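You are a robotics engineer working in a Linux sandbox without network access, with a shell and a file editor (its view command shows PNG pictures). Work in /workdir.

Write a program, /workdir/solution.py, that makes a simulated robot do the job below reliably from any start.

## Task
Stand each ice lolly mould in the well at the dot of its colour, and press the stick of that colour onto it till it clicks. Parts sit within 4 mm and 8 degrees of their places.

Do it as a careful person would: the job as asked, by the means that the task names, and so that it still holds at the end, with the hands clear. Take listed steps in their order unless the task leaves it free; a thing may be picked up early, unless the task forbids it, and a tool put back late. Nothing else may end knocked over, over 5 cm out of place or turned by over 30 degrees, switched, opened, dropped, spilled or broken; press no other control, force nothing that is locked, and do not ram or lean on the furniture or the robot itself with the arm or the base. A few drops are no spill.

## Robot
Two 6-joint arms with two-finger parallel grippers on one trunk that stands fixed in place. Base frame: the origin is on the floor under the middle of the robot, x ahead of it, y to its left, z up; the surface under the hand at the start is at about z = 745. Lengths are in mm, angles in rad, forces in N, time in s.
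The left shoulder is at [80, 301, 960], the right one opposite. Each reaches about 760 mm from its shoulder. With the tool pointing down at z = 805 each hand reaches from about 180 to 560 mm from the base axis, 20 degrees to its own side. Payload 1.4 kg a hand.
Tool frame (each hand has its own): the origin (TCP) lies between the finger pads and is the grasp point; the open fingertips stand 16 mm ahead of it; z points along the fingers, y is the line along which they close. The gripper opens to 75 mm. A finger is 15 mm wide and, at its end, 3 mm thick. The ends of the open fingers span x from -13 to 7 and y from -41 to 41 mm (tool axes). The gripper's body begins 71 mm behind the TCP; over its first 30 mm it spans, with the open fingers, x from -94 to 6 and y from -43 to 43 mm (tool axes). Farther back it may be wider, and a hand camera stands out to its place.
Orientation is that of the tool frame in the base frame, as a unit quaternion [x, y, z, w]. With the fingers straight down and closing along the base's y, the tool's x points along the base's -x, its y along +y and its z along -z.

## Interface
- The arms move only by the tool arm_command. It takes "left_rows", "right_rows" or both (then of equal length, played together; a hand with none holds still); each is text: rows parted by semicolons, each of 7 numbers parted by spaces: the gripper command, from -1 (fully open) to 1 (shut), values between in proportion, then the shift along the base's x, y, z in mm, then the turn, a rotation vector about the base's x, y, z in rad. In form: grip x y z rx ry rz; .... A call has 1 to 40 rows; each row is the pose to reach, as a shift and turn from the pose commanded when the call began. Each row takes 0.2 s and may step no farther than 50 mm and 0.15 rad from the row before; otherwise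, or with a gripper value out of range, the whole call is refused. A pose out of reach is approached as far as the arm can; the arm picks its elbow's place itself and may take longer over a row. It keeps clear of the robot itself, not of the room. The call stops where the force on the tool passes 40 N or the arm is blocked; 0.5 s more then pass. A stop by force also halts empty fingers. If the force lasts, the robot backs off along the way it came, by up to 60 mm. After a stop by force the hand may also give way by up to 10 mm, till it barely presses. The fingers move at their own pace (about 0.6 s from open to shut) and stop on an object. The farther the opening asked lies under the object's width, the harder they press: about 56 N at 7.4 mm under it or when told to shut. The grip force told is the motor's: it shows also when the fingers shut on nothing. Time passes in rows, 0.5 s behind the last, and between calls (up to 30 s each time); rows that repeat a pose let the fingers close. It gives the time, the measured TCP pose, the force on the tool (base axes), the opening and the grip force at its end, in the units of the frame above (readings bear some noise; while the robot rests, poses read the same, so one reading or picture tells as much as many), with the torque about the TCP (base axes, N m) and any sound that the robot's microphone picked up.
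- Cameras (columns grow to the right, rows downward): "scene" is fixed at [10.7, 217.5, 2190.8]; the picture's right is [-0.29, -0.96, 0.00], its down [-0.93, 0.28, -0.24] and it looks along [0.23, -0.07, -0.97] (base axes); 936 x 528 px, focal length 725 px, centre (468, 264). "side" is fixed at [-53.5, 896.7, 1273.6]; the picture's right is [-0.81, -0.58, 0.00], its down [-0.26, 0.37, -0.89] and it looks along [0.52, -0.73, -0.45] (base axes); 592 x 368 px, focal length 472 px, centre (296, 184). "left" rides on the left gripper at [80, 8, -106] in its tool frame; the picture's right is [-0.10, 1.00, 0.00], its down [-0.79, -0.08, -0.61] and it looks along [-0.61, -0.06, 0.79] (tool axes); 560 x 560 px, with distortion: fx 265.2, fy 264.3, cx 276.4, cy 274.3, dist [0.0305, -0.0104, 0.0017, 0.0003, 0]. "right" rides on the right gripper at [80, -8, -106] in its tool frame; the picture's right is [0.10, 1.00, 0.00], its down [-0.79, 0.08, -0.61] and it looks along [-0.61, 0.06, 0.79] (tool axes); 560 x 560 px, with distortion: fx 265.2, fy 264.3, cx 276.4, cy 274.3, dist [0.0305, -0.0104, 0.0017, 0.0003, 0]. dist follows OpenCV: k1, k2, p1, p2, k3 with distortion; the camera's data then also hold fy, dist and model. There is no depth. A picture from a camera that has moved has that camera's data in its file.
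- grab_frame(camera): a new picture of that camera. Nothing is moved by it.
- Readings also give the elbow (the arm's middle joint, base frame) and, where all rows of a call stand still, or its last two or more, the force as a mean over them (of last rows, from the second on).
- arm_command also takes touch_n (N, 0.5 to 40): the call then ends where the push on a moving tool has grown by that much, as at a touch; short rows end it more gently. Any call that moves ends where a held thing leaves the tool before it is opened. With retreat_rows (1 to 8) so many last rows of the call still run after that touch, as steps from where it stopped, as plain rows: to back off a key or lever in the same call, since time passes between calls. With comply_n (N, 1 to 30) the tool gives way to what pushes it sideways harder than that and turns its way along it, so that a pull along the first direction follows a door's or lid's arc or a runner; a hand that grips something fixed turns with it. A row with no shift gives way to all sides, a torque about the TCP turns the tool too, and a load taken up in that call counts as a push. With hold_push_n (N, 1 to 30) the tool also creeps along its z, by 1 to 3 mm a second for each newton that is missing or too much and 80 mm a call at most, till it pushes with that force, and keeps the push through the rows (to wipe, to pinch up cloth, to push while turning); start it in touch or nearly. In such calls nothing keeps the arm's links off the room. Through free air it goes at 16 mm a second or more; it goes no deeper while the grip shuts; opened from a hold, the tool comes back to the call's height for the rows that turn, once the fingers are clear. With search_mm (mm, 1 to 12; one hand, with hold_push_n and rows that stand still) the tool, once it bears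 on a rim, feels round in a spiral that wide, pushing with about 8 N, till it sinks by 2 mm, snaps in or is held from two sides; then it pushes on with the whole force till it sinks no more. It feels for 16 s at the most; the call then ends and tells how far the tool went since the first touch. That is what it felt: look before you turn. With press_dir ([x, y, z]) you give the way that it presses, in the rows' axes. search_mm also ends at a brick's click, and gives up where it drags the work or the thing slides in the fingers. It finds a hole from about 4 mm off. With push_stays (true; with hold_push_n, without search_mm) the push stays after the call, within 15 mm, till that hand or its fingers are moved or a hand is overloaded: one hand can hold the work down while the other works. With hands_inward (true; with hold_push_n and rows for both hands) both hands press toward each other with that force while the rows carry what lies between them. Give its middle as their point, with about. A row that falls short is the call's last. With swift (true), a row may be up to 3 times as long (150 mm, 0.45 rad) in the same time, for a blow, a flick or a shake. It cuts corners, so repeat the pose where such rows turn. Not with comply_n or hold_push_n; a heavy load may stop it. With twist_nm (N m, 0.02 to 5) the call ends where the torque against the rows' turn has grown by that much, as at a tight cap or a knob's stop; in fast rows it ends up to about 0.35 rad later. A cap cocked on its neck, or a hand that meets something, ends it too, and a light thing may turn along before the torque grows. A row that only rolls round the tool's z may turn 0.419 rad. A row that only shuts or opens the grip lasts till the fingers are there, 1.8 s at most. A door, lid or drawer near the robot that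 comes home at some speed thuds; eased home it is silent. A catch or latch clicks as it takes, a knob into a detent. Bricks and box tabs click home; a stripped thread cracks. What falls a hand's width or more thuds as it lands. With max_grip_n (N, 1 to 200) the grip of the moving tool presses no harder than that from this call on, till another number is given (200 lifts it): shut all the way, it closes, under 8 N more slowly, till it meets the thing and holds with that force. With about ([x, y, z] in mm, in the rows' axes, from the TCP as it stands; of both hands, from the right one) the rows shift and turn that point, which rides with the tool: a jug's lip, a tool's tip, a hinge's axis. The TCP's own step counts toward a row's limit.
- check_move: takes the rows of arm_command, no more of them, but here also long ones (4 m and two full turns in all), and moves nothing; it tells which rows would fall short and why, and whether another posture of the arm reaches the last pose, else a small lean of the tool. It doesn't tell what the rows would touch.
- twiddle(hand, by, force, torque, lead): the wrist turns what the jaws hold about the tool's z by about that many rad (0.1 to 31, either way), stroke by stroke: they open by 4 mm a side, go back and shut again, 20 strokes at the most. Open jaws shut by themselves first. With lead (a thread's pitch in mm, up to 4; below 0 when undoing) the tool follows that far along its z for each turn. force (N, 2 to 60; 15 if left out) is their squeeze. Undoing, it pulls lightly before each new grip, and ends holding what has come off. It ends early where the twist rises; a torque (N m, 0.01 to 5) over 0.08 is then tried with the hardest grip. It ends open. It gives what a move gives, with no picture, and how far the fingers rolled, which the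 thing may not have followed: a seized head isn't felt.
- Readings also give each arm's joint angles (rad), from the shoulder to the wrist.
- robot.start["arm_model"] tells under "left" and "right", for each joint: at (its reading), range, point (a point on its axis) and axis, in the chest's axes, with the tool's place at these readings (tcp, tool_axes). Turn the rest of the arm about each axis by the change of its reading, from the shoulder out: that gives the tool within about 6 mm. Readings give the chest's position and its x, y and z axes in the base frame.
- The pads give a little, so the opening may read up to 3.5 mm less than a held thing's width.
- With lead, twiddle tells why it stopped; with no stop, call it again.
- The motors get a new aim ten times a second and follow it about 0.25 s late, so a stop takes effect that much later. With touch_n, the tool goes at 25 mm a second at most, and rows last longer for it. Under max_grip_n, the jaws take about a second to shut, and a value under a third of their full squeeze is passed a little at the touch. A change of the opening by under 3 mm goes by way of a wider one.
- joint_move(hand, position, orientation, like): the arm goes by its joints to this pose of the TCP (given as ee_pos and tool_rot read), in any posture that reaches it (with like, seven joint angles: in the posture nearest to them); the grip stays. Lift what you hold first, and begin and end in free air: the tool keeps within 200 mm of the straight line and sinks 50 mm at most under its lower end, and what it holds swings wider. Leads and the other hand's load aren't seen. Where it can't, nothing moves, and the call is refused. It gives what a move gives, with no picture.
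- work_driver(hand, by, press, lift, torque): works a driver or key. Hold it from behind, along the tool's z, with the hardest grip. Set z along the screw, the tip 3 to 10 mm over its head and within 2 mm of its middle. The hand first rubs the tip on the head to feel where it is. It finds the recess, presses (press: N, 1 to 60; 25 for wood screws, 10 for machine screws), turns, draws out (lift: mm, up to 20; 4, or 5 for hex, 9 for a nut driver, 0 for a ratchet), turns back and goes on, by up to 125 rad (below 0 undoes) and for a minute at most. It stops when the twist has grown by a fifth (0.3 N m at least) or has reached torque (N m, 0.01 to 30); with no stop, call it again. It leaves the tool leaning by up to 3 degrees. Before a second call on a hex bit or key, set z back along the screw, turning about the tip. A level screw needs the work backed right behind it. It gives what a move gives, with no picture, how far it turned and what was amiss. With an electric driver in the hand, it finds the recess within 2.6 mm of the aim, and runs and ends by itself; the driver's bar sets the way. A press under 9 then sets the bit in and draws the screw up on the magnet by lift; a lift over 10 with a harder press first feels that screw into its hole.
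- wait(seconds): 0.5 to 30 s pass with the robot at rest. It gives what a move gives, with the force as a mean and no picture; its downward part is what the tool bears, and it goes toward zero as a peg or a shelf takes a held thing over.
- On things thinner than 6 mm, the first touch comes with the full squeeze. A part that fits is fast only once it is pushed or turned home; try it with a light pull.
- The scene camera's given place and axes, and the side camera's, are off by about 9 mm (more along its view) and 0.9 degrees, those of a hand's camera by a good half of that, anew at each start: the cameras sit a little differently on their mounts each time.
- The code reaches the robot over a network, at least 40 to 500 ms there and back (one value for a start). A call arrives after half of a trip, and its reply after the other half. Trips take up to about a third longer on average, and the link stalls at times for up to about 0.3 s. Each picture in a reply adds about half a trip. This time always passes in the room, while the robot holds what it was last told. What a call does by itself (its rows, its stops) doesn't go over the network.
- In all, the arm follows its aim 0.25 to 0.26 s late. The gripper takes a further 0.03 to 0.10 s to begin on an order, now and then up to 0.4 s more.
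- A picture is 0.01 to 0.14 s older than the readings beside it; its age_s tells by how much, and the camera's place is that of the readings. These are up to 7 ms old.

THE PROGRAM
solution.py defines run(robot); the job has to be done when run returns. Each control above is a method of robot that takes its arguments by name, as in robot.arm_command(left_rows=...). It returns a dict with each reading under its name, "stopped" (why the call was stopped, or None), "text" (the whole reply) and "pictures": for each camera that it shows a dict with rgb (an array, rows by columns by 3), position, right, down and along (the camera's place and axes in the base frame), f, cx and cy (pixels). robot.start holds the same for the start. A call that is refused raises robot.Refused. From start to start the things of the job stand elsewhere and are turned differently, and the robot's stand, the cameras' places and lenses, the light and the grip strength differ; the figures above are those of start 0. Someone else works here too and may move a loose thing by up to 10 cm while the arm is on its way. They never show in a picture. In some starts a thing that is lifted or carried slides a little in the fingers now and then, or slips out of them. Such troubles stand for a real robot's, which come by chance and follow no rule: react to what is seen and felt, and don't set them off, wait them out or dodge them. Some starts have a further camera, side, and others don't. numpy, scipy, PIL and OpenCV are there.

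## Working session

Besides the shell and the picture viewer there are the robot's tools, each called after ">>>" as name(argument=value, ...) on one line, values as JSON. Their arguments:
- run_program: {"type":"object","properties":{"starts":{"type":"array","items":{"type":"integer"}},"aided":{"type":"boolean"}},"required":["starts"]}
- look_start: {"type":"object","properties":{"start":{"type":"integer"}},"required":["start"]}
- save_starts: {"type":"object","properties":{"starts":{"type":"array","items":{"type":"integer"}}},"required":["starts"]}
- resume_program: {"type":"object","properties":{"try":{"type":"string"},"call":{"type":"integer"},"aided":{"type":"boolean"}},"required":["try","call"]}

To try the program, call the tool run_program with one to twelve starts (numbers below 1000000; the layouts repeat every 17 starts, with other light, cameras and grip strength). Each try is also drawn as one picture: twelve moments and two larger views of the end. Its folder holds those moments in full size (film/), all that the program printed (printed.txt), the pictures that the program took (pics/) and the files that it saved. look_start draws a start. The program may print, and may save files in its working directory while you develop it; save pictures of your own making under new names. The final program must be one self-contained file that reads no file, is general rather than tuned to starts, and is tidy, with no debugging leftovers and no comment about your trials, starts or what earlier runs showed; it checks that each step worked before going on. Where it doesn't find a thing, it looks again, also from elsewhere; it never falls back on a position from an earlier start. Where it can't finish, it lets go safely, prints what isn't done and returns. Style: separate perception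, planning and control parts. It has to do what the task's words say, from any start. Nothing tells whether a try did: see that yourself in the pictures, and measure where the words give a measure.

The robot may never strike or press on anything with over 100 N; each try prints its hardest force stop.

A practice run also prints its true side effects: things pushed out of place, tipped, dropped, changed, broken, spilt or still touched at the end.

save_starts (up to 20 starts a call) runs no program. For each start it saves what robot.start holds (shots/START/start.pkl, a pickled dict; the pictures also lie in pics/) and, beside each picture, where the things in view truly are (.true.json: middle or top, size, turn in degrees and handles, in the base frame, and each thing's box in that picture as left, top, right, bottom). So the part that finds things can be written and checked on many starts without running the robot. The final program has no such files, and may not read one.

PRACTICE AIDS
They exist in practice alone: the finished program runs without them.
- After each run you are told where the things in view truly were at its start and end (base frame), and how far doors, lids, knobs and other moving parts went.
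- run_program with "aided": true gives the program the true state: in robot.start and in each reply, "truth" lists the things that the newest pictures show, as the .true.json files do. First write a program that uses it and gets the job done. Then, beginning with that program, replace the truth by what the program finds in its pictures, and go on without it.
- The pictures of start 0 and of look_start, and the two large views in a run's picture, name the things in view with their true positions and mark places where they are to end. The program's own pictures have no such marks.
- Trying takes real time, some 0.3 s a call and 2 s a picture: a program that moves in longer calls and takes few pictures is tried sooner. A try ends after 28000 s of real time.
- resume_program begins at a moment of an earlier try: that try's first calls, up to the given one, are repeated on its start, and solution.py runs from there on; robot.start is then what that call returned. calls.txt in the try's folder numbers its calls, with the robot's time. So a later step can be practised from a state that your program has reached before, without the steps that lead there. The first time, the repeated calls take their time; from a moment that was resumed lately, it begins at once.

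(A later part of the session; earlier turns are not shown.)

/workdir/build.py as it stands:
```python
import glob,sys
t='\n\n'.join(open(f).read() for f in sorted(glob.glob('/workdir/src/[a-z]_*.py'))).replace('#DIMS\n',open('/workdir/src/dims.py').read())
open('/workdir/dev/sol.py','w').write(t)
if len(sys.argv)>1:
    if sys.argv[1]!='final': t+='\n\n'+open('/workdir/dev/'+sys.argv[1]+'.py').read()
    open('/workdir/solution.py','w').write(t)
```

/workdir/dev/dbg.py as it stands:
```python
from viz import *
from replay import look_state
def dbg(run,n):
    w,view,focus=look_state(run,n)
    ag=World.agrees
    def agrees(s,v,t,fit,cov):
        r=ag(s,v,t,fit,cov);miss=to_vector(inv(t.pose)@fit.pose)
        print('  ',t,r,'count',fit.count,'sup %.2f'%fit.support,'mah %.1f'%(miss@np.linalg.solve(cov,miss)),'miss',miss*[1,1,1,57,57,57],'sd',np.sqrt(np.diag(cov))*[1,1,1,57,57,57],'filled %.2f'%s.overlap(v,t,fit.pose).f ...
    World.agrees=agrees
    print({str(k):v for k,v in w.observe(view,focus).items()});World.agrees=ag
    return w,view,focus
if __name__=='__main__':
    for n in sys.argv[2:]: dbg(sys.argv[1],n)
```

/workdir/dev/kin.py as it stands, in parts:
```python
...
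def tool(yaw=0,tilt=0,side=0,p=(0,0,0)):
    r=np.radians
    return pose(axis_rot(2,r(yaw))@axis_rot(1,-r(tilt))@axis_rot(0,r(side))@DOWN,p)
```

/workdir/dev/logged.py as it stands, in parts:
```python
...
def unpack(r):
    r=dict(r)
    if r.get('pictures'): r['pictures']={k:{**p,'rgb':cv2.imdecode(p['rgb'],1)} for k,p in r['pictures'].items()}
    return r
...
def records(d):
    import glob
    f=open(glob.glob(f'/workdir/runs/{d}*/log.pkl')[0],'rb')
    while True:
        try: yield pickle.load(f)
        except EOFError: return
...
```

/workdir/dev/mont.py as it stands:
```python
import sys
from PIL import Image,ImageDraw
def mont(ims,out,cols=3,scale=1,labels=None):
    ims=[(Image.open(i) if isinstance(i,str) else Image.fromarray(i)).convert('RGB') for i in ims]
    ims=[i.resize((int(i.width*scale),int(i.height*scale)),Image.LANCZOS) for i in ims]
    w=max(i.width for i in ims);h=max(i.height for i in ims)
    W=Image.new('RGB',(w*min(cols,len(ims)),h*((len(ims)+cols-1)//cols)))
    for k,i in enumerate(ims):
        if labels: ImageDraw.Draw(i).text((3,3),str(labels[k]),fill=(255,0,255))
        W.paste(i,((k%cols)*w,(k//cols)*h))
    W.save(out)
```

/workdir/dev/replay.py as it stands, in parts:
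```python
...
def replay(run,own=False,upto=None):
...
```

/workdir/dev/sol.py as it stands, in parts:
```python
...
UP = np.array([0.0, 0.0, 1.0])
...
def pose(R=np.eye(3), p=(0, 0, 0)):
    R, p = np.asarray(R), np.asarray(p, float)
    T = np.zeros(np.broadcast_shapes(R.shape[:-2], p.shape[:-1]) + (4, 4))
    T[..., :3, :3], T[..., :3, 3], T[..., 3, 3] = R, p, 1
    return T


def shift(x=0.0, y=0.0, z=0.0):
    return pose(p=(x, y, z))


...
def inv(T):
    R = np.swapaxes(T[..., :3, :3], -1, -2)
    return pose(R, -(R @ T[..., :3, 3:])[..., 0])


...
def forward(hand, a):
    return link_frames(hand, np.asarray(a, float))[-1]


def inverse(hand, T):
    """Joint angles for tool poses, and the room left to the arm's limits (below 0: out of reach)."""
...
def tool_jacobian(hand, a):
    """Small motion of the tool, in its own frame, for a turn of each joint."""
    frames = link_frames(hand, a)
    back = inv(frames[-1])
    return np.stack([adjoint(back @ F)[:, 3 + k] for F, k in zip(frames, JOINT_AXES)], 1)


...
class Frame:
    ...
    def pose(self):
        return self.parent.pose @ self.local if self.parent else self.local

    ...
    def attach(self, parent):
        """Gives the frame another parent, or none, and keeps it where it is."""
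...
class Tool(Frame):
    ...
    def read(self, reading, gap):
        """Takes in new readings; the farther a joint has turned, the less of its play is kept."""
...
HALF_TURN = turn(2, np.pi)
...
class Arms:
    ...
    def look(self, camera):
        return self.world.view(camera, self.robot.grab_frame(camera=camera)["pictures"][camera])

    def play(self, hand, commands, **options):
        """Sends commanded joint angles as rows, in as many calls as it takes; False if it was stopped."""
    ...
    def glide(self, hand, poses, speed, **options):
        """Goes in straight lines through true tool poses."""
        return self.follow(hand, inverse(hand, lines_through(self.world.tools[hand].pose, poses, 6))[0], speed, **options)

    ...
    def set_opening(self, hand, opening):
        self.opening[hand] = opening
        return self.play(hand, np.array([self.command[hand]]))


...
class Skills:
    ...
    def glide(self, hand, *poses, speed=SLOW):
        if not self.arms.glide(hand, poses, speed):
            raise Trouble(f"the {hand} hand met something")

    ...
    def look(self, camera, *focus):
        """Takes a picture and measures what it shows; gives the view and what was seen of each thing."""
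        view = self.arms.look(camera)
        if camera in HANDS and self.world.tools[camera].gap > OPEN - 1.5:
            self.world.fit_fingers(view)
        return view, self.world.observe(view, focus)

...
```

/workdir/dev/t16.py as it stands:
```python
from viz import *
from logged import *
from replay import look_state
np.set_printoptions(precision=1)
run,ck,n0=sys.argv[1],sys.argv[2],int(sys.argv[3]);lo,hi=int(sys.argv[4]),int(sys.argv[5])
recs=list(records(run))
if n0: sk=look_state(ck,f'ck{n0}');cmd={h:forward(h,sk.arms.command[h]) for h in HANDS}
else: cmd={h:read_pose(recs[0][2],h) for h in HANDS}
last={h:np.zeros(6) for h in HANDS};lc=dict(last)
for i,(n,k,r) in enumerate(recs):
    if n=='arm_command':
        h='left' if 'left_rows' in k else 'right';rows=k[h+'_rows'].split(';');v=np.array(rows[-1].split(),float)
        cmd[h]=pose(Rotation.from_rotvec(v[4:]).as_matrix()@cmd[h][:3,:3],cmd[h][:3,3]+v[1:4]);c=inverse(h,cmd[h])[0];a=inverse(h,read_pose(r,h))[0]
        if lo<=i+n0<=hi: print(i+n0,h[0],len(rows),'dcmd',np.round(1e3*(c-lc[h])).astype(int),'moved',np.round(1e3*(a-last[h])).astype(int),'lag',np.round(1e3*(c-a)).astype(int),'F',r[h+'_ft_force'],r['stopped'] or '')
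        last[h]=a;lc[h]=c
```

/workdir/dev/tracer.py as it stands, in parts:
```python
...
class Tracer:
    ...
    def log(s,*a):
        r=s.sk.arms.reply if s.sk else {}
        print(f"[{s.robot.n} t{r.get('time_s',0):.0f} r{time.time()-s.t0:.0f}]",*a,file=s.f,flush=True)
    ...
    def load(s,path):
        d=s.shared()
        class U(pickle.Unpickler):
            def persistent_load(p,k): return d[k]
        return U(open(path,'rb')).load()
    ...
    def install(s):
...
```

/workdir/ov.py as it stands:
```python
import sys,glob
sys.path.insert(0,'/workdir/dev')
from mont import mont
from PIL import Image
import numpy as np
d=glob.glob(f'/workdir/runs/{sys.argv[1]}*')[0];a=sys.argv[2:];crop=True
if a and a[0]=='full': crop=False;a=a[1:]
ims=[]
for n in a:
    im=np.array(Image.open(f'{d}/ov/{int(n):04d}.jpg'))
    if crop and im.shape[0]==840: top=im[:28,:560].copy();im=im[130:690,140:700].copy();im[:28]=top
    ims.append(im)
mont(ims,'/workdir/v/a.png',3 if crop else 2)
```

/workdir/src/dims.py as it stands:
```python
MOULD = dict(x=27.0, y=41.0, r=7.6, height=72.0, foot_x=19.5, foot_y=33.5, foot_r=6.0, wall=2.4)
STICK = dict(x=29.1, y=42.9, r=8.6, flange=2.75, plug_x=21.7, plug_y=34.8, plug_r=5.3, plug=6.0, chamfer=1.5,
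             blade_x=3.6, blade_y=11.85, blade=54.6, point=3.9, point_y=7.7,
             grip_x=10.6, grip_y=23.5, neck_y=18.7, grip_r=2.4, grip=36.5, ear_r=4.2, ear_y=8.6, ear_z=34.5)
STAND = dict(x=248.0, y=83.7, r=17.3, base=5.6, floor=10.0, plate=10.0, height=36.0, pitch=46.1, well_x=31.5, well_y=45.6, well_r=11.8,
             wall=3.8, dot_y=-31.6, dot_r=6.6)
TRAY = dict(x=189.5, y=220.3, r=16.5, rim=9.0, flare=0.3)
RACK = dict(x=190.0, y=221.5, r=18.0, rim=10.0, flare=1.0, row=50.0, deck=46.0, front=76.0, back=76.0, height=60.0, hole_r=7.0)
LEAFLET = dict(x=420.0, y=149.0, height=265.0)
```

```bash
cd /workdir && cat runs/015*/trace.txt | cut -c1-260
```

```text
[97 t191 r14]   look right  | lost: []
[98 t191 r17]     true blue lolly mould [539.0, 135.0, 791.0] 101.0 0
[98 t191 r17]     true blue lolly stick [538.0, 135.0, 833.0] -78.0 1
[98 t191 r17]     before z [527.6 135.9 865.9] F [-2.4, 0.5, 4.3] [0.0, 0.1, -0.04] gap 11.1 55.9 {'text', 'truth', 'pictures', 'stopped', 'time_s'}
[99 t195 r20]     open z [527.8 135.  867.2] F [0.5, -0.1, 0.0] [0.01, 0.0, -0.02] gap 30.1 0.2 {'text', 'truth', 'pictures', 'stopped', 'time_s'}
[100 t195 r22]   look right  | lost: []
[101 t195 r25]     true blue lolly mould [538.0, 136.0, 791.0] 101.0 0
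[101 t195 r25]     true blue lolly stick [538.0, 135.0, 833.0] -78.0 1
[103 t198 r29]   look left  | lost: []
[104 t198 r31]     true blue lolly mould [538.0, 136.0, 791.0] 101.0 0
[104 t198 r31]     true blue lolly stick [538.0, 135.0, 833.0] -78.0 1
[111 t212 r43]   settle 1.9->2.2 in 5
[112 t212 r45]   look right  | lost: []
[112 t212 r45] checkpoint ready
[113 t215 r47]     z10 z [536.6 139.3 893.8] F [1.0, -0.2, 3.9] [0.02, 0.02, 0.02] gap 0.0 42.7 {'text', 'truth', 'pictures', 'stopped', 'time_s'}
[114 t215 r49]   look right  | lost: []
[115 t215 r52]     true blue lolly mould [539.0, 135.0, 791.0] 100.0 1
[115 t215 r52]     true blue lolly stick [541.0, 134.0, 833.0] -80.0 6
[116 t218 r55]     z4 z [539.5 137.  891.2] F [0.8, 0.3, 3.7] [0.01, -0.01, -0.04] gap 0.0 42.6 {'text', 'truth', 'pictures', 'stopped', 'time_s'}
[117 t218 r57]   look right  | lost: []
[118 t218 r60]     true blue lolly mould [538.0, 135.0, 791.0] 99.0 2
[118 t218 r60]     true blue lolly stick [543.0, 133.0, 830.0] -81.0 9
[119 t221 r62]     z-2 z [543.9 136.9 890. ] F [0.3, -0.3, 4.1] [0.02, -0.05, 0.03] gap 0.0 42.6 {'text', 'truth', 'pictures', 'stopped', 'time_s'}
[120 t221 r64]   look right  | lost: []
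[121 t221 r66]     true blue lolly mould [538.0, 135.0, 791.0] 99.0 3
[121 t221 r66]     true blue lolly stick [544.0, 133.0, 830.0] -82.0 13
[122 t224 r70]     z-10 z [545.5 133.7 887.5] F [0.7, -0.2, 5.4] [0.0, 0.0, 0.0] gap 0.0 42.7 {'text', 'truth', 'pictures', 'stopped', 'time_s'}
[123 t224 r71]   look right  | lost: []
[124 t224 r73]     true blue lolly mould [538.0, 135.0, 791.0] 98.0 2
[124 t224 r73]     true blue lolly stick [545.0, 132.0, 828.0] -83.0 15
[125 t228 r77]     z-20 z [552.6 133.1 884.1] F [-0.1, -0.7, 5.6] [0.0, -0.03, 0.0] gap 0.0 42.2 {'text', 'truth', 'pictures', 'stopped', 'time_s'}
[126 t228 r79]   look right  | lost: []
[127 t228 r81]     true blue lolly mould [537.0, 136.0, 791.0] 98.0 0
[127 t228 r81]     true blue lolly stick [544.0, 135.0, 827.0] -83.0 13
[128 t232 r86]     z-35 z [538.3 132.  855.3] F [-1.1, 0.1, 4.8] [-0.02, 0.0, 0.0] gap 0.0 42.5 {'text', 'truth', 'pictures', 'stopped', 'time_s'}
[129 t232 r88]   look right  | lost: []
[130 t232 r90]     true blue lolly mould [538.0, 137.0, 791.0] 98.0 3
[130 t232 r90]     true blue lolly stick [543.0, 140.0, 827.0] -84.0 12
```

```bash
cd /workdir && cat > raw.py <<'E'
import sys,glob
sys.path.insert(0,'/workdir/dev')
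from logged import *
from mont import mont
run=sys.argv[1];n0=int(sys.argv[2]);R=list(records(run));ims=[];L=[]
for a in sys.argv[3:]:
    n,*c=map(int,a.split(','));im=list(unpack(R[n-n0][2])['pictures'].values())[0]['rgb']
    if c: x,y,r=c;im=cv2.resize(np.ascontiguousarray(im[max(0,y-r):y+r,max(0,x-r):x+r]),(560,560),interpolation=cv2.INTER_CUBIC)
    ims.append((255*(im/255.)**.7).astype(np.uint8));L.append(n)
mont(ims,'/workdir/v/a.png',3,labels=L)
E
python3 raw.py 015 95 100 103,280,170,100 112
```

```text
(no output)
```

View /workdir/v/a.png

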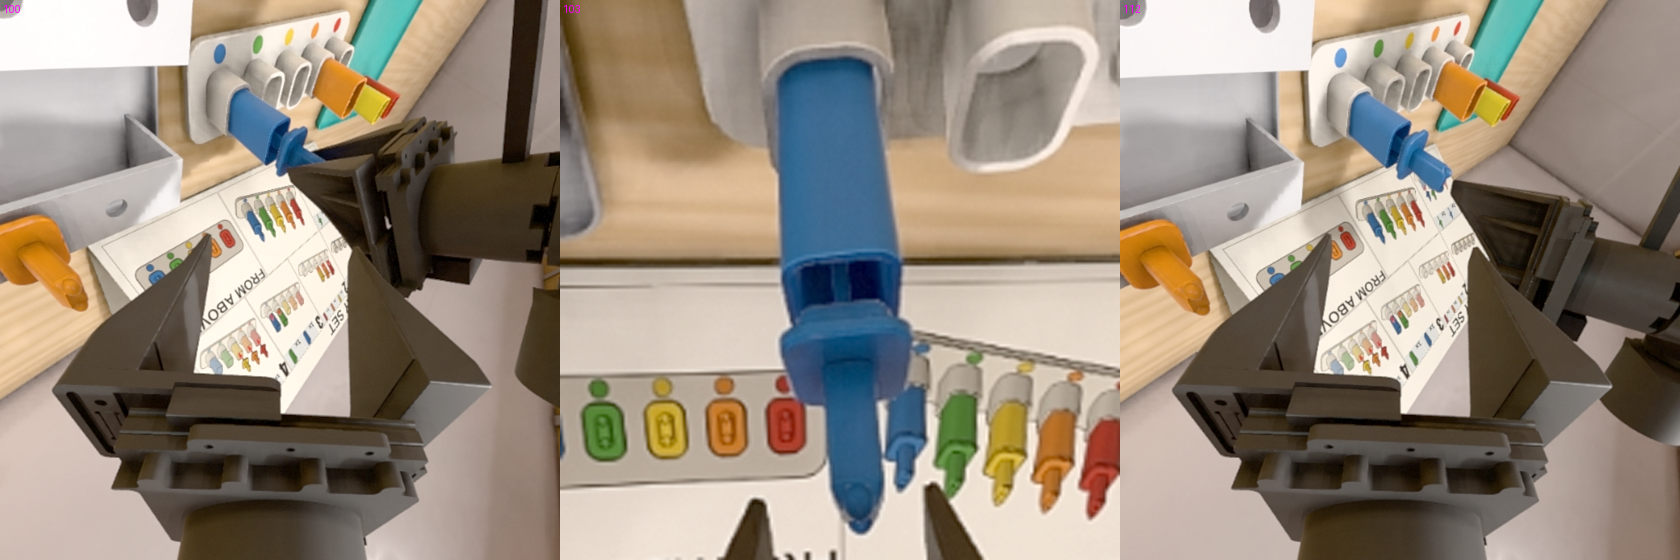

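```bash
cd /workdir/dev && python3 - <<'E'
t=open('t16.py').read()
t=t.replace(",'F',r[h+'_ft_force'],",",'F',r[h+'_ft_force'],'tau',(-tau(h,a,r)).round(2).tolist(),")
t=t.replace("run,ck,n0=","""def tau(h,a,r):
    R=forward(h,a)[:3,:3];J=tool_jacobian(h,a);return J[:3].T@(R.T@r[h+'_ft_force'])/1000+J[3:].T@(R.T@r[h+'_torque'])
run,ck,n0=""")
open('t16.py','w').write(t)
E
python3 t16.py 015 013 95 99 130;python3 t16.py 013 011 75 86 110;python3 t16.py 011 011 0 43 49
```

```text
99 l 1 dcmd [ -446   570   169 -1389   445   525] moved [ -446   534   160 -1380   440   522] lag [ 1 36  9 -8  6  3] F [0.5, -0.1, 0.0] tau [-0.02, 0.04, 0.15, 0.1, 0.0, 0.01] 
102 l 7 dcmd [ -53 -166   50   98   26   41] moved [ -47 -113   51   79   22   39] lag [ -5 -16   8  10  10   6] F [1.0, -0.7, 0.2] tau [0.15, 0.18, 0.45, 0.29, 0.07, -0.03] 
105 l 1 dcmd [0 0 0 0 0 0] moved [-1  1 -2  8  3  4] lag [ -4 -17  10   2   7   2] F [0.6, -0.3, -0.1] tau [0.08, 0.0, 0.17, 0.13, 0.08, -0.0] 
106 l 18 dcmd [ 166  267 -504  450 -473 -531] moved [ 161  241 -512  467 -462 -531] lag [  1   8  18 -15  -4   1] F [-0.6, -0.3, -0.2] tau [0.24, -0.1, -0.17, -0.1, 0.07, -0.02] 
107 l 3 dcmd [  2  -9 -18  24 -11  -2] moved [ 3 -1  1  4 -5  1] lag [ 0  0 -1  5 -9 -2] F [-1.3, -0.1, 0.6] tau [0.22, 0.25, -0.09, -0.21, 0.07, -0.06] 
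108 l 3 dcmd [  3  -1  14 -19 -11   1] moved [  1   0   1  -6 -16  -1] lag [ 2 -1 13 -9 -4  0] F [0.7, -0.5, -0.1] tau [0.11, -0.02, 0.17, 0.17, 0.04, -0.02] 
109 l 3 dcmd [-5  0  4  9 28 -1] moved [-2 -1 15 -2 17  0] lag [-1  1  2  2  7 -1] F [0.1, 0.1, -0.5] tau [-0.09, -0.24, -0.14, -0.02, -0.04, -0.02] 
110 l 3 dcmd [ -2  -1 -14 -12   6   0] moved [ -3   2 -19   3   7   1] lag [  0  -3   6 -13   6  -1] F [0.1, 0.2, -0.8] tau [-0.07, -0.4, -0.26, -0.06, -0.0, 0.04] 
111 l 3 dcmd [-3  2  8 13  8  1] moved [ 0  0  4  1  1 -1] lag [-3  0 10 -1 12  0] F [-1.4, -0.2, -0.4] tau [0.31, -0.25, -0.45, -0.31, 0.1, -0.05] 
113 l 5 dcmd [  6  17  41 -57 -26  -1] moved [  4   2  30 -70  -7  -1] lag [-1 16 20 12 -8  0] F [1.0, -0.2, 3.9] tau [-0.09, 1.95, 1.52, 0.51, -0.04, -0.01] 
116 l 5 dcmd [ -7   5  16 -21   8   8] moved [ -4  -1  17 -35   4   0] lag [-5 21 20 26 -4  9] F [0.8, 0.3, 3.7] tau [-0.24, 1.87, 1.41, 0.46, -0.08, 0.06] 
119 l 6 dcmd [ 7  5 16 -8 -8  0] moved [  3   1   9 -29  -1   1] lag [  0  25  27  47 -10   8] F [0.3, -0.3, 4.1] tau [0.07, 2.1, 1.52, 0.48, -0.01, -0.02] 
122 l 7 dcmd [ -7   8  20 -27   0   0] moved [ -3   0  14 -28  -4   4] lag [-4 33 32 48 -7  4] F [0.7, -0.2, 5.4] tau [-0.02, 2.75, 2.02, 0.65, 0.0, -0.0] 
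125 l 9 dcmd [  7  11  23 -34   7  -5] moved [  2   3  20 -56   3   0] lag [ 0 40 35 70 -3  0] F [-0.1, -0.7, 5.6] tau [0.37, 2.87, 1.99, 0.6, 0.11, -0.03] 
128 l 11 dcmd [ -7  19  31 -49  -6   0] moved [ -7  34  39  -6 -13   0] lag [ 0 25 27 27  3 -1] F [-1.1, 0.1, 4.8] tau [0.14, 2.27, 1.23, 0.15, 0.08, -0.03] 
86 l 6 dcmd [ -16   51   92 -120    4    1] moved [  -7   22   93 -116    1    4] lag [ -6   8  14 -17  10   5] F [0.9, 0.9, 0.8] tau [-0.55, 0.38, 0.39, 0.17, -0.18, 0.05] 
88 l 8 dcmd [  -1   73  110 -184    3   -6] moved [  -3   75  103 -178    0   -2] lag [ -5   7  20 -22  13   1] F [-1.0, 0.2, 1.4] tau [0.08, 0.56, 0.14, -0.06, -0.03, 0.02] 
90 l 3 dcmd [  7  15 -20  -6 -13 -12] moved [ 4  1  1 -5 -1 -6] lag [ -1  20  -1 -24   1  -5] F [-2.5, 0.5, 1.5] tau [0.15, 0.43, -0.34, -0.4, -0.03, 0.02] 
91 l 3 dcmd [  4   7   1  24 -12  22] moved [ 2  2 -3  6  0  8] lag [  1  26   3  -6 -11   9] F [-1.8, 1.0, 2.6] tau [-0.17, 1.03, 0.22, -0.14, -0.18, 0.07] 
92 l 3 dcmd [ 2  5 -3  6 -9  8] moved [ 1  0  1 -3 -2  0] lag [  2  31  -1   3 -18  17] F [-2.3, 0.0, 3.1] tau [0.39, 1.11, 0.22, -0.25, -0.01, 0.08] 
93 l 3 dcmd [-5  5  1 -3 30  9] moved [-5  2 -2  2 14  9] lag [ 2 34  2 -2 -3 17] F [-3.5, 0.9, 4.4] tau [0.19, 1.6, 0.21, -0.39, -0.11, 0.13] 
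94 l 3 dcmd [ -5   4  -2   2  13 -18] moved [-3  3 -5  6  4  0] lag [ 0 35  5 -6  6 -1] F [-2.9, 1.1, 5.2] tau [-0.01, 2.05, 0.65, -0.18, -0.18, 0.1] 
96 l 4 dcmd [  8 -17  36 -53 -21 -15] moved [  2   0  10 -21   0 -13] lag [  6  18  31 -38 -15  -3] F [-3.0, 0.4, 5.6] tau [0.36, 2.21, 0.8, -0.13, -0.08, 0.11] 
98 l 5 dcmd [ -9   9   8 -17   0  13] moved [ -3   0  14 -24   2   0] lag [  0  27  24 -31 -17  11] F [-2.6, 0.5, 6.6] tau [0.22, 2.72, 1.25, 0.08, -0.2, 0.12] 
100 l 5 dcmd [  9  10   7 -17   0   0] moved [  3   0  11 -19  -1  -3] lag [  5  36  20 -29 -16  14] F [-2.6, 0.3, 6.7] tau [0.25, 2.78, 1.32, 0.13, -0.22, 0.07] 
102 l 6 dcmd [ -8  14  10 -23   0   0] moved [ -4  15  10 -45   8   4] lag [  1  35  20  -7 -24  10] F [-2.6, -0.7, 5.9] tau [0.85, 2.58, 1.31, 0.27, -0.0, 0.08] 
104 l 7 dcmd [  8  16  10 -26   0   0] moved [  5   5   6 -29   5  -2] lag [  4  46  24  -4 -29  12] F [-4.6, 0.7, 9.5] tau [0.46, 4.01, 1.69, 0.19, -0.35, 0.18] 
106 l 8 dcmd [ -7  21  11 -33   0   0] moved [ -4   0  10 -14   6  -2] lag [  1  67  26 -22 -35  13] F [-6.2, 0.9, 12.1] tau [0.63, 5.03, 2.0, 0.16, -0.4, 0.19] 
108 l 11 dcmd [  7  34  14 -48   0   0] moved [ -1   5   7 -24   9 -12] lag [ 10  96  33 -46 -45  25] F [-10.6, 1.8, 16.8] tau [0.92, 6.65, 1.97, -0.27, -0.5, 0.27] 
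43 l 5 dcmd [ -6  17  21 -38   8  -2] moved [ -4  17  23 -40   2  -1] lag [ 1 12  7 -7 -2  0] F [0.1, -0.5, -0.1] tau [0.23, -0.1, -0.05, -0.04, 0.05, -0.01] 
44 l 3 dcmd [  6   6   7 -12  -8   8] moved [  3   7   4 -12  -2   2] lag [ 4 11  9 -8 -8  6] F [-0.2, -0.1, 1.0] tau [0.04, 0.38, 0.16, -0.05, 0.03, -0.01] 
45 l 3 dcmd [ -7   6   6 -12   8  -7] moved [-3  2  3 -7  3 -1] lag [  0  16  12 -14  -3   0] F [0.5, 0.5, 5.0] tau [-0.2, 2.13, 1.33, 0.11, -0.05, 0.06] 
46 l 4 dcmd [  7   6   6 -12  -8  -1] moved [ 4  2 -3  3 -3  1] lag [  4  21  21 -29  -8  -2] F [0.2, 0.1, 6.7] tau [-0.03, 2.82, 1.65, 0.07, 0.02, 0.02] 
48 l 1 dcmd [0 0 0 0 0 0] moved [-2 -2  1 -1  3  0] lag [  6  23  20 -28 -10  -1] F [-0.7, 0.6, -0.2] tau [-0.25, -0.18, -0.29, -0.17, -0.07, 0.04] 
49 l 8 dcmd [ -22 -146  -41  159   10   14] moved [ -13 -106  -14  126    0    9] lag [ -4 -16  -8   5   0   4] F [0.5, -0.9, -1.2] tau [0.37, -0.45, -0.14, 0.12, 0.14, -0.05] 
```

```bash
cd /workdir
cat > dev/w_e4.py <<'E'
import sys
sys.path.insert(0,'/workdir/dev')
from tracer import Tracer
def run(robot):
    v=int(open('/workdir/dev/variant').read());open('/workdir/dev/variant','w').write(str(v+1))
    tr=Tracer(globals(),robot,95);tr.install();sk=tr.sk=tr.load('/workdir/runs/013_start0/ck95.pkl');w,P,arms=sk.world,sk.planner,sk.arms
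    def true(*names):
        T=tr.true()
        for n,t in T.items():
            if any(x in n for x in names): tr.log('    true',n,t['centre'],t['yaw'],t.get('tilt'))
    def state(h,tag): r=arms.reply;tr.log('   ',tag,'rel',(inv(m.pose)@s.pose)[:3,3],'F',r[h+'_ft_force'],r[h+'_torque'],'gap',r[h+'_finger_gap'],{k:r[k] for k in r if not k.startswith(('left','right','chest','te','tru','pic','tim'))})
    s=w.sticks['blue'];m=w.moulds['blue'];h='left';tool=w.tools[h]
    if v==0:
        arms.play(h,np.array([arms.command[h]]*3),hold_push_n=20,press_dir=[0,0,-1],search_mm=4);state(h,'search');true('blue');tr.log([l for l in arms.reply['text'].split('\n') if not l.startswith(('left_','right_','chest'))])
    if v==1:
        way=np.eye(4) if (inv(m.pose)@s.pose)[0,0]>0 else HALF_TURN
        KP=np.array([80,80,80,10,10,10.]);bias=np.zeros(6)
        for z,f in ((12,5),(9,5.5),(7,6),(5,6),(3,6),(0,7),(0,10),(0,14),(0,18),(0,24),(0,30)):
            T=m.pose@shift(z=z)@way@inv(s.local);q=inverse(h,T)[0];J=tool_jacobian(h,q)
            c=q-tool.offsets+J[:3].T@(T[:3,:3].T@(-f*UP))/1000/KP+bias
            arms.play(h,np.linspace(arms.command[h],c,6)[1:]);state(h,f'z{z} f{f}');true('blue')
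            e=(T[:3,3]-tool.pose[:3,3])*(1,1,0);bias+=.7*(inverse(h,pose(p=e)@T)[0]-q)
    s.attach(m);arms.set_opening(h,30);state(h,'open');sk.glide(h,tool.pose@shift(z=-40));sk.look(h);true('blue')
E
echo 0 > dev/variant; python3 build.py w_e4
```

```text
(no output)
```

>>> resume_program(try="013_start0", call=95, aided=true)

```text
start 0: the program ran to its end; ended at 197 s after 6 calls; force stops 0; side effects: none; picture: runs/016_start0/film.png
truly, at the start (base frame, mm): white lolly stand middle [525.0, 227.0, 763.0], turned -82.0 degrees; red lolly mould middle [561.0, 514.0, 785.0], turned -86.0 degrees; orange lolly mould middle [354.0, 552.0, 781.0], turned -132.0 degrees; yellow lolly mould middle [561.0, 456.0, 785.0], turned -88.0 degrees; green lolly mould middle [379.0, 318.0, 781.0], turned -61.0 degrees; blue lolly mould middle [337.0, 403.0, 781.0], turned 46.0 degrees; red lolly stick middle [436.0, 26.0, 766.0], turned -74.0 degrees; orange lolly stick middle [568.0, -48.0, 802.0], turned -90.0 degrees; yellow lolly stick middle [429.0, -72.0, 773.0], turned 84.0 degrees; green lolly stick middle [336.0, -22.0, 762.0], turned 79.0 degrees; blue lolly stick middle [568.0, 2.0, 802.0], turned -90.0 degrees; teal tray middle [511.0, 485.0, 751.0], turned -90.0 degrees
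truly, at the end (base frame, mm): white lolly stand middle [526.0, 226.0, 763.0], turned -81.0 degrees; red lolly mould middle [561.0, 514.0, 785.0], turned -86.0 degrees; orange lolly mould middle [519.0, 272.0, 791.0], turned 100.0 degrees; yellow lolly mould middle [561.0, 456.0, 785.0], turned -88.0 degrees; green lolly mould middle [379.0, 318.0, 781.0], turned -61.0 degrees; blue lolly mould middle [539.0, 135.0, 791.0], turned 100.0 degrees; red lolly stick middle [435.0, 26.0, 766.0], turned -74.0 degrees; orange lolly stick middle [567.0, -47.0, 802.0], turned -90.0 degrees; yellow lolly stick middle [428.0, -72.0, 773.0], turned 84.0 degrees; green lolly stick middle [336.0, -22.0, 762.0], turned 79.0 degrees; blue lolly stick middle [540.0, 135.0, 820.0], turned -81.0 degrees; grey tray middle [517.0, -22.0, 775.0], turned -90.0 degrees; ice lolly leaflet middle [747.0, 212.0, 878.0], turned -89.0 degrees; teal tray middle [511.0, 485.0, 751.0], turned -90.0 degrees
```

>>> resume_program(try="013_start0", call=95, aided=true)

```text
start 0: the program crashed; ended at 207 s after 19 calls; force stops 0; side effects: lolly stick blue is still touched; picture: runs/017_start0/film.png
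truly, at the start (base frame, mm): white lolly stand middle [525.0, 227.0, 763.0], turned -82.0 degrees; red lolly mould middle [561.0, 514.0, 785.0], turned -86.0 degrees; orange lolly mould middle [354.0, 552.0, 781.0], turned -132.0 degrees; yellow lolly mould middle [561.0, 456.0, 785.0], turned -88.0 degrees; green lolly mould middle [379.0, 318.0, 781.0], turned -61.0 degrees; blue lolly mould middle [337.0, 403.0, 781.0], turned 46.0 degrees; red lolly stick middle [436.0, 26.0, 766.0], turned -74.0 degrees; orange lolly stick middle [568.0, -48.0, 802.0], turned -90.0 degrees; yellow lolly stick middle [429.0, -72.0, 773.0], turned 84.0 degrees; green lolly stick middle [336.0, -22.0, 762.0], turned 79.0 degrees; blue lolly stick middle [568.0, 2.0, 802.0], turned -90.0 degrees; teal tray middle [511.0, 485.0, 751.0], turned -90.0 degrees
truly, at the end (base frame, mm): white lolly stand middle [527.0, 224.0, 763.0], turned -79.0 degrees; red lolly mould middle [561.0, 514.0, 785.0], turned -86.0 degrees; orange lolly mould middle [518.0, 269.0, 791.0], turned 102.0 degrees; yellow lolly mould middle [561.0, 456.0, 785.0], turned -88.0 degrees; green lolly mould middle [379.0, 318.0, 781.0], turned -61.0 degrees; blue lolly mould middle [544.0, 134.0, 791.0], turned 103.0 degrees; red lolly stick middle [435.0, 26.0, 766.0], turned -74.0 degrees; orange lolly stick middle [567.0, -47.0, 802.0], turned -90.0 degrees; yellow lolly stick middle [428.0, -72.0, 773.0], turned 84.0 degrees; green lolly stick middle [336.0, -22.0, 762.0], turned 79.0 degrees; blue lolly stick middle [545.0, 134.0, 821.0], turned -75.0 degrees; grey tray middle [517.0, -22.0, 775.0], turned -90.0 degrees; ice lolly leaflet middle [747.0, 212.0, 878.0], turned -89.0 degrees; teal tray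 middle [511.0, 485.0, 751.0], turned -90.0 degrees
Traceback (most recent call last):
  File "solution.py", line 1863, in run
    arms.play(h,np.linspace(arms.command[h],c,6)[1:]);state(h,f'z{z} f{f}');true('blue')
    ~~~~~~~~~^^^^^^^^^^^^^^^^^^^^^^^^^^^^^^^^^^^^^^^^
  File "solution.py", line 1659, in play
    reply = self.robot.arm_command(**{f"{hand}_rows": ";".join(" ".join(f"{v:.5f}" for v in row) for row in rows)}, **options)
  File "/workdir/dev/logged.py", line 15, in call
    r=getattr(s.r,name)(**k);s.n+=1;pickle.dump((name,k,pack(r)),s.f);s.f.flush();return r
Refused: row 1 steps farther than a row can; nothing moved
```

```bash
cd /workdir && cat runs/016*/trace.txt runs/017*/trace.txt | cut -c1-460
```

```text
[96 t191 r10]   !! stopped in row 3 (left hand): it sank and bears again, or is held from two sides; the commanded pose is now the measured one []
[96 t191 r10]     search rel [ -2.4 -10.9  77.4] F [-2.4, -0.4, 2.3] [0.03, 0.07, 0.01] gap 11.1 {'stopped': 'stopped in row 3 (left hand): it sank and bears again, or is held from two sides; the commanded pose is now the measured one', 'the left tool went since the first touch': [8.6, -0.9, -10.0], 'stopped in row 3 (left hand)': 'it sank and bears again, or is held from two sides; the commanded pose is now the measured one'}
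[97 t191 r12]     true blue lolly mould [542.0, 135.0, 793.0] 101.0 5
[97 t191 r12]     true blue lolly stick [549.0, 135.0, 824.0] -77.0 4
[97 t191 r12] ['time_s: 190.8', "left joints allow a turn about the tool's z of: [2.618, -1.571]", 'the left tool went since the first touch: [8.6, -0.9, -10.0]', 'stopped in row 3 (left hand): it sank and bears again, or is held from two sides; the commanded pose is now the measured one']
[98 t192 r14]     open rel [ -2.4 -10.9  77.4] F [-1.3, 0.5, 0.9] [0.0, -0.01, -0.01] gap 30.2 {'stopped': None}
[100 t195 r18]   look left  | lost: []
[101 t195 r22]     true blue lolly mould [539.0, 135.0, 791.0] 100.0 0
[101 t195 r22]     true blue lolly stick [540.0, 135.0, 820.0] -81.0 5
[96 t186 r3]     z12 f5 rel [ -4.5 -18.8  72.7] F [-11.1, 2.2, 22.9] [0.15, 0.63, -0.03] gap 11.2 {'stopped': None}
[97 t186 r5]     true blue lolly mould [546.0, 136.0, 795.0] 101.0 11
[97 t186 r5]     true blue lolly stick [556.0, 136.0, 825.0] -78.0 2
[98 t188 r7]     z9 f5.5 rel [ -4.9 -21.9  72.5] F [-9.1, 1.5, 23.4] [0.18, 0.5, 0.0] gap 11.1 {'stopped': None}
[99 t188 r9]     true blue lolly mould [547.0, 135.0, 795.0] 101.0 10
[99 t188 r9]     true blue lolly stick [557.0, 136.0, 825.0] -77.0 1
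[100 t191 r13]     z7 f6 rel [ -6.1 -18.   71.4] F [-5.7, 0.9, 21.1] [0.28, 0.16, -0.08] gap 11.1 {'stopped': None}
[101 t191 r14]     true blue lolly mould [546.0, 135.0, 794.0] 102.0 8
[101 t191 r14]     true blue lolly stick [555.0, 135.0, 824.0] -77.0 2
[102 t193 r18]     z5 f6 rel [ -3.  -16.2  70.5] F [-5.2, 1.7, 19.1] [0.31, -0.03, -0.05] gap 11.1 {'stopped': None}
[103 t193 r20]     true blue lolly mould [545.0, 135.0, 793.0] 101.0 7
[103 t193 r20]     true blue lolly stick [553.0, 135.0, 824.0] -77.0 4
[104 t195 r23]     z3 f6 rel [ -3.1 -13.3  70.3] F [-4.5, 2.1, 18.2] [0.3, -0.18, -0.06] gap 11.1 {'stopped': None}
[105 t195 r25]     true blue lolly mould [543.0, 134.0, 792.0] 101.0 4
[105 t195 r25]     true blue lolly stick [550.0, 135.0, 823.0] -76.0 5
[106 t198 r29]   !! stopped in row 5 (left hand): the arm was blocked; the commanded pose is now the measured one []
[106 t198 r29]     z0 f7 rel [ -2.2 -17.2  77.5] F [0.4, 0.0, -0.2] [-0.01, -0.07, 0.0] gap 11.1 {'stopped': 'stopped in row 5 (left hand): the arm was blocked; the commanded pose is now the measured one', 'stops so far': 1, 'stopped in row 5 (left hand)': 'the arm was blocked; the commanded pose is now the measured one'}
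[107 t198 r31]     true blue lolly mould [545.0, 134.0, 792.0] 101.0 3
[107 t198 r31]     true blue lolly stick [551.0, 135.0, 824.0] -76.0 7
[108 t201 r35]   !! stopped in row 5 (left hand): the arm was blocked; the commanded pose is now the measured one []
[108 t201 r35]     z0 f10 rel [ -3.4 -15.6  76.9] F [-1.5, 1.3, 3.4] [0.06, 0.06, -0.01] gap 11.1 {'stopped': 'stopped in row 5 (left hand): the arm was blocked; the commanded pose is now the measured one', 'stops so far': 2, 'stopped in row 5 (left hand)': 'the arm was blocked; the commanded pose is now the measured one'}
[109 t201 r37]     true blue lolly mould [545.0, 133.0, 792.0] 102.0 3
[109 t201 r37]     true blue lolly stick [550.0, 133.0, 824.0] -75.0 8
[110 t204 r42]   !! stopped in row 5 (left hand): the arm was blocked; the commanded pose is now the measured one []
[110 t204 r42]     z0 f14 rel [ -1.  -10.7  73.8] F [-0.5, 1.4, 2.9] [0.0, 0.04, -0.02] gap 11.0 {'stopped': 'stopped in row 5 (left hand): the arm was blocked; the commanded pose is now the measured one', 'stops so far': 3, 'stopped in row 5 (left hand)': 'the arm was blocked; the commanded pose is now the measured one'}
[111 t204 r44]     true blue lolly mould [544.0, 134.0, 791.0] 103.0 1
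[111 t204 r44]     true blue lolly stick [545.0, 134.0, 821.0] -75.0 8
[112 t206 r49]   !! stopped in row 5 (left hand): the arm was blocked; the commanded pose is now the measured one []
[112 t206 r49]     z0 f18 rel [ -2.2 -10.6  73.6] F [-0.9, -0.3, 2.7] [-0.02, 0.05, 0.02] gap 11.0 {'stopped': 'stopped in row 5 (left hand): the arm was blocked; the commanded pose is now the measured one', 'stops so far': 4, 'stopped in row 5 (left hand)': 'the arm was blocked; the commanded pose is now the measured one'}
[113 t206 r51]     true blue lolly mould [544.0, 134.0, 791.0] 103.0 0
[113 t206 r51]     true blue lolly stick [545.0, 134.0, 821.0] -75.0 8
```

```bash
cd /workdir && python3 - <<'E'
p='dev/w_e4.py';t=open(p).read()
t=t.replace("m.pose@shift(z=z)@way","m.pose@shift(z=72+z)@way").replace("((12,5),(9,5.5),(7,6),(5,6),(3,6),(0,7),(0,10),(0,14),(0,18),(0,24),(0,30))","((24,0),(18,0),(16,0),(15,1),(14,2),(13,3),(12,4),(11,4),(10,4),(8,4),(6,4),(4,4),(2,4),(0,4),(0,7),(0,10),(0,14),(0,19))")
t=t.replace("bias+=.7*","bias+=.5*")
open(p,'w').write(t)
E
echo 1 > dev/variant; python3 build.py w_e4
```

```text
(no output)
```

>>> resume_program(try="013_start0", call=95, aided=true)

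```text
start 0: the program crashed; ended at 227 s after 38 calls; force stops 0; side effects: lolly stick blue is still touched; picture: runs/018_start0/film.png
truly, at the start (base frame, mm): white lolly stand middle [525.0, 227.0, 763.0], turned -82.0 degrees; red lolly mould middle [561.0, 514.0, 785.0], turned -86.0 degrees; orange lolly mould middle [354.0, 552.0, 781.0], turned -132.0 degrees; yellow lolly mould middle [561.0, 456.0, 785.0], turned -88.0 degrees; green lolly mould middle [379.0, 318.0, 781.0], turned -61.0 degrees; blue lolly mould middle [337.0, 403.0, 781.0], turned 46.0 degrees; red lolly stick middle [436.0, 26.0, 766.0], turned -74.0 degrees; orange lolly stick middle [568.0, -48.0, 802.0], turned -90.0 degrees; yellow lolly stick middle [429.0, -72.0, 773.0], turned 84.0 degrees; green lolly stick middle [336.0, -22.0, 762.0], turned 79.0 degrees; blue lolly stick middle [568.0, 2.0, 802.0], turned -90.0 degrees; teal tray middle [511.0, 485.0, 751.0], turned -90.0 degrees
truly, at the end (base frame, mm): white lolly stand middle [525.0, 227.0, 763.0], turned -82.0 degrees; red lolly mould middle [561.0, 514.0, 785.0], turned -86.0 degrees; orange lolly mould middle [518.0, 272.0, 791.0], turned 100.0 degrees; yellow lolly mould middle [561.0, 456.0, 785.0], turned -88.0 degrees; green lolly mould middle [379.0, 318.0, 781.0], turned -61.0 degrees; blue lolly mould middle [538.0, 134.0, 791.0], turned 99.0 degrees; red lolly stick middle [435.0, 26.0, 766.0], turned -74.0 degrees; orange lolly stick middle [567.0, -47.0, 802.0], turned -90.0 degrees; yellow lolly stick middle [428.0, -72.0, 773.0], turned 84.0 degrees; green lolly stick middle [336.0, -22.0, 762.0], turned 79.0 degrees; blue lolly stick middle [538.0, 133.0, 818.0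], turned -81.0 degrees; grey tray middle [517.0, -22.0, 775.0], turned -90.0 degrees; ice lolly leaflet middle [747.0, 212.0, 878.0], turned -89.0 degrees; teal tray middle [511.0, 485.0, 751.0], turned -90.0 degrees
Traceback (most recent call last):
  File "solution.py", line 1865, in run
    s.attach(m);arms.set_opening(h,30);state(h,'open');sk.glide(h,tool.pose@shift(z=-40));sk.look(h);true('blue')
                                                       ~~~~~~~~^^^^^^^^^^^^^^^^^^^^^^^^^^
  File "solution.py", line 1758, in glide
    if not self.arms.glide(hand, poses, speed):
           ~~~~~~~~~~~~~~~^^^^^^^^^^^^^^^^^^^^
  File "solution.py", line 1684, in glide
    return self.follow(hand, inverse(hand, lines_through(self.world.tools[hand].pose, poses, 6))[0], speed, **options)
           ~~~~~~~~~~~^^^^^^^^^^^^^^^^^^^^^^^^^^^^^^^^^^^^^^^^^^^^^^^^^^^^^^^^^^^^^^^^^^^^^^^^^^^^^^^^^^^^^^^^^^^^^^^^
  File "solution.py", line 1680, in follow
    return self.play(hand, np.vstack([commands, commands[-1]]), **options)
           ~~~~~~~~~^^^^^^^^^^^^^^^^^^^^^^^^^^^^^^^^^^^^^^^^^^^^^^^^^^^^^^
  File "solution.py", line 1659, in play
    reply = self.robot.arm_command(**{f"{hand}_rows": ";".join(" ".join(f"{v:.5f}" for v in row) for row in rows)}, **options)
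  File "/workdir/dev/logged.py", line 15, in call
    r=getattr(s.r,name)(**k);s.n+=1;pickle.dump((name,k,pack(r)),s.f);s.f.flush();return r
Refused: row 1 steps farther than a row can; nothing moved
```

```bash
cd /workdir && cat runs/018*/trace.txt | sed 's/^\[[^]]*\] *//; s/true blue lolly//' | paste - - - | cut -c1-300
```

```text
z24 f0 rel [-0.3  0.1 87.8] F [1.0, -0.9, -1.9] [-0.01, 0.0, 0.01] gap 11.1 {'stopped': None}	 mould [538.0, 135.0, 792.0] 101.0 0	 stick [537.0, 135.0, 834.0] -79.0 1
z18 f0 rel [-0.2  0.5 86.9] F [1.1, -1.2, 0.4] [0.03, 0.0, 0.01] gap 11.1 {'stopped': None}	 mould [538.0, 136.0, 791.0] 101.0 0	 stick [537.0, 135.0, 833.0] -79.0 1
z16 f0 rel [-0.1 -0.2 86.7] F [0.5, -0.4, 1.0] [-0.01, 0.04, 0.05] gap 11.1 {'stopped': None}	 mould [538.0, 135.0, 791.0] 101.0 0	 stick [537.0, 135.0, 833.0] -79.0 1
z15 f1 rel [-0.7  0.3 86.3] F [-0.1, 0.0, 1.0] [-0.01, 0.04, -0.03] gap 11.1 {'stopped': None}	 mould [538.0, 135.0, 791.0] 101.0 0	 stick [537.0, 135.0, 833.0] -79.0 1
z14 f2 rel [-0.3 -0.1 86.7] F [-0.2, -0.4, 4.3] [-0.01, 0.08, -0.02] gap 11.1 {'stopped': None}	 mould [539.0, 136.0, 791.0] 101.0 0	 stick [537.0, 135.0, 833.0] -79.0 1
z13 f3 rel [-0.9  0.1 86.4] F [0.3, -1.4, 5.9] [0.03, 0.12, 0.03] gap 11.0 {'stopped': None}	 mould [539.0, 135.0, 791.0] 101.0 0	 stick [537.0, 135.0, 833.0] -79.0 1
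z12 f4 rel [-0.2  0.5 85.9] F [-0.7, -0.3, 4.7] [-0.03, 0.06, 0.01] gap 11.0 {'stopped': None}	 mould [539.0, 136.0, 791.0] 101.0 0	 stick [537.0, 135.0, 833.0] -79.0 1
z11 f4 rel [-0.2  0.5 85.9] F [-1.1, -0.3, 5.0] [-0.02, 0.01, 0.0] gap 11.0 {'stopped': None}	 mould [539.0, 136.0, 791.0] 101.0 0	 stick [537.0, 135.0, 833.0] -79.0 1
z10 f4 rel [-0.2  0.5 85.8] F [-1.0, -0.1, 6.0] [0.01, 0.04, 0.01] gap 11.0 {'stopped': None}	 mould [539.0, 136.0, 791.0] 101.0 0	 stick [537.0, 135.0, 833.0] -79.0 1
z8 f4 rel [-0.1  0.4 85.8] F [-2.1, -1.3, 6.0] [0.01, 0.04, 0.04] gap 11.0 {'stopped': None}	 mould [539.0, 136.0, 791.0] 101.0 0	 stick [538.0, 135.0, 833.0] -79.0 1
z6 f4 rel [-0.2  0.4 85.6] F [-0.6, 0.7, 7.1] [0.02, 0.1, -0.02] gap 11.0 {'stopped': None}	 mould [539.0, 136.0, 791.0] 101.0 0	 stick [538.0, 135.0, 833.0] -79.0 1
z4 f4 rel [-0.1  0.1 84.9] F [-1.7, -0.7, 6.2] [-0.01, 0.08, -0.02] gap 11.0 {'stopped': None}	 mould [539.0, 136.0, 791.0] 101.0 0	 stick [538.0, 135.0, 832.0] -79.0 1
z2 f4 rel [-0.1 -0.  84.4] F [-1.5, 0.3, 7.0] [0.0, 0.12, 0.01] gap 11.0 {'stopped': None}	 mould [539.0, 136.0, 791.0] 101.0 0	 stick [538.0, 135.0, 832.0] -79.0 0
z0 f4 rel [-0.1 -0.2 83.3] F [-1.9, -0.5, 7.4] [0.0, 0.11, 0.0] gap 11.0 {'stopped': None}	 mould [539.0, 136.0, 791.0] 101.0 0	 stick [538.0, 135.0, 831.0] -79.0 0
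z0 f7 rel [-0.1  0.1 77. ] F [-1.0, -1.0, 6.9] [0.01, 0.01, 0.01] gap 11.0 {'stopped': None}	 mould [539.0, 136.0, 791.0] 101.0 0	 stick [538.0, 135.0, 825.0] -79.0 0
z0 f10 rel [ 0.1  1.6 69.5] F [1.1, 0.1, 7.2] [-0.05, -0.03, 0.05] gap 11.0 {'stopped': None, 'heard': 'snap'}	 mould [538.0, 136.0, 791.0] 101.0 0	 stick [537.0, 135.0, 819.0] -79.0 1
z0 f14 rel [ 1.   3.2 67.5] F [0.1, -0.1, 12.5] [0.01, -0.08, -0.03] gap 11.0 {'stopped': None}	 mould [538.0, 136.0, 791.0] 101.0 0	 stick [537.0, 136.0, 818.0] -79.0 1
z0 f19 rel [ 1.2  3.4 65.5] F [-1.8, 0.3, 17.5] [0.05, -0.16, 0.02] gap 11.0 {'stopped': None}	 mould [538.0, 136.0, 791.0] 101.0 1	 stick [538.0, 136.0, 818.0] -79.0 1
open rel [ 1.2  3.4 65.5] F [-1.5, -0.5, 16.9] [-0.24, -0.13, -0.03] gap 29.9 {'stopped': None}		
```

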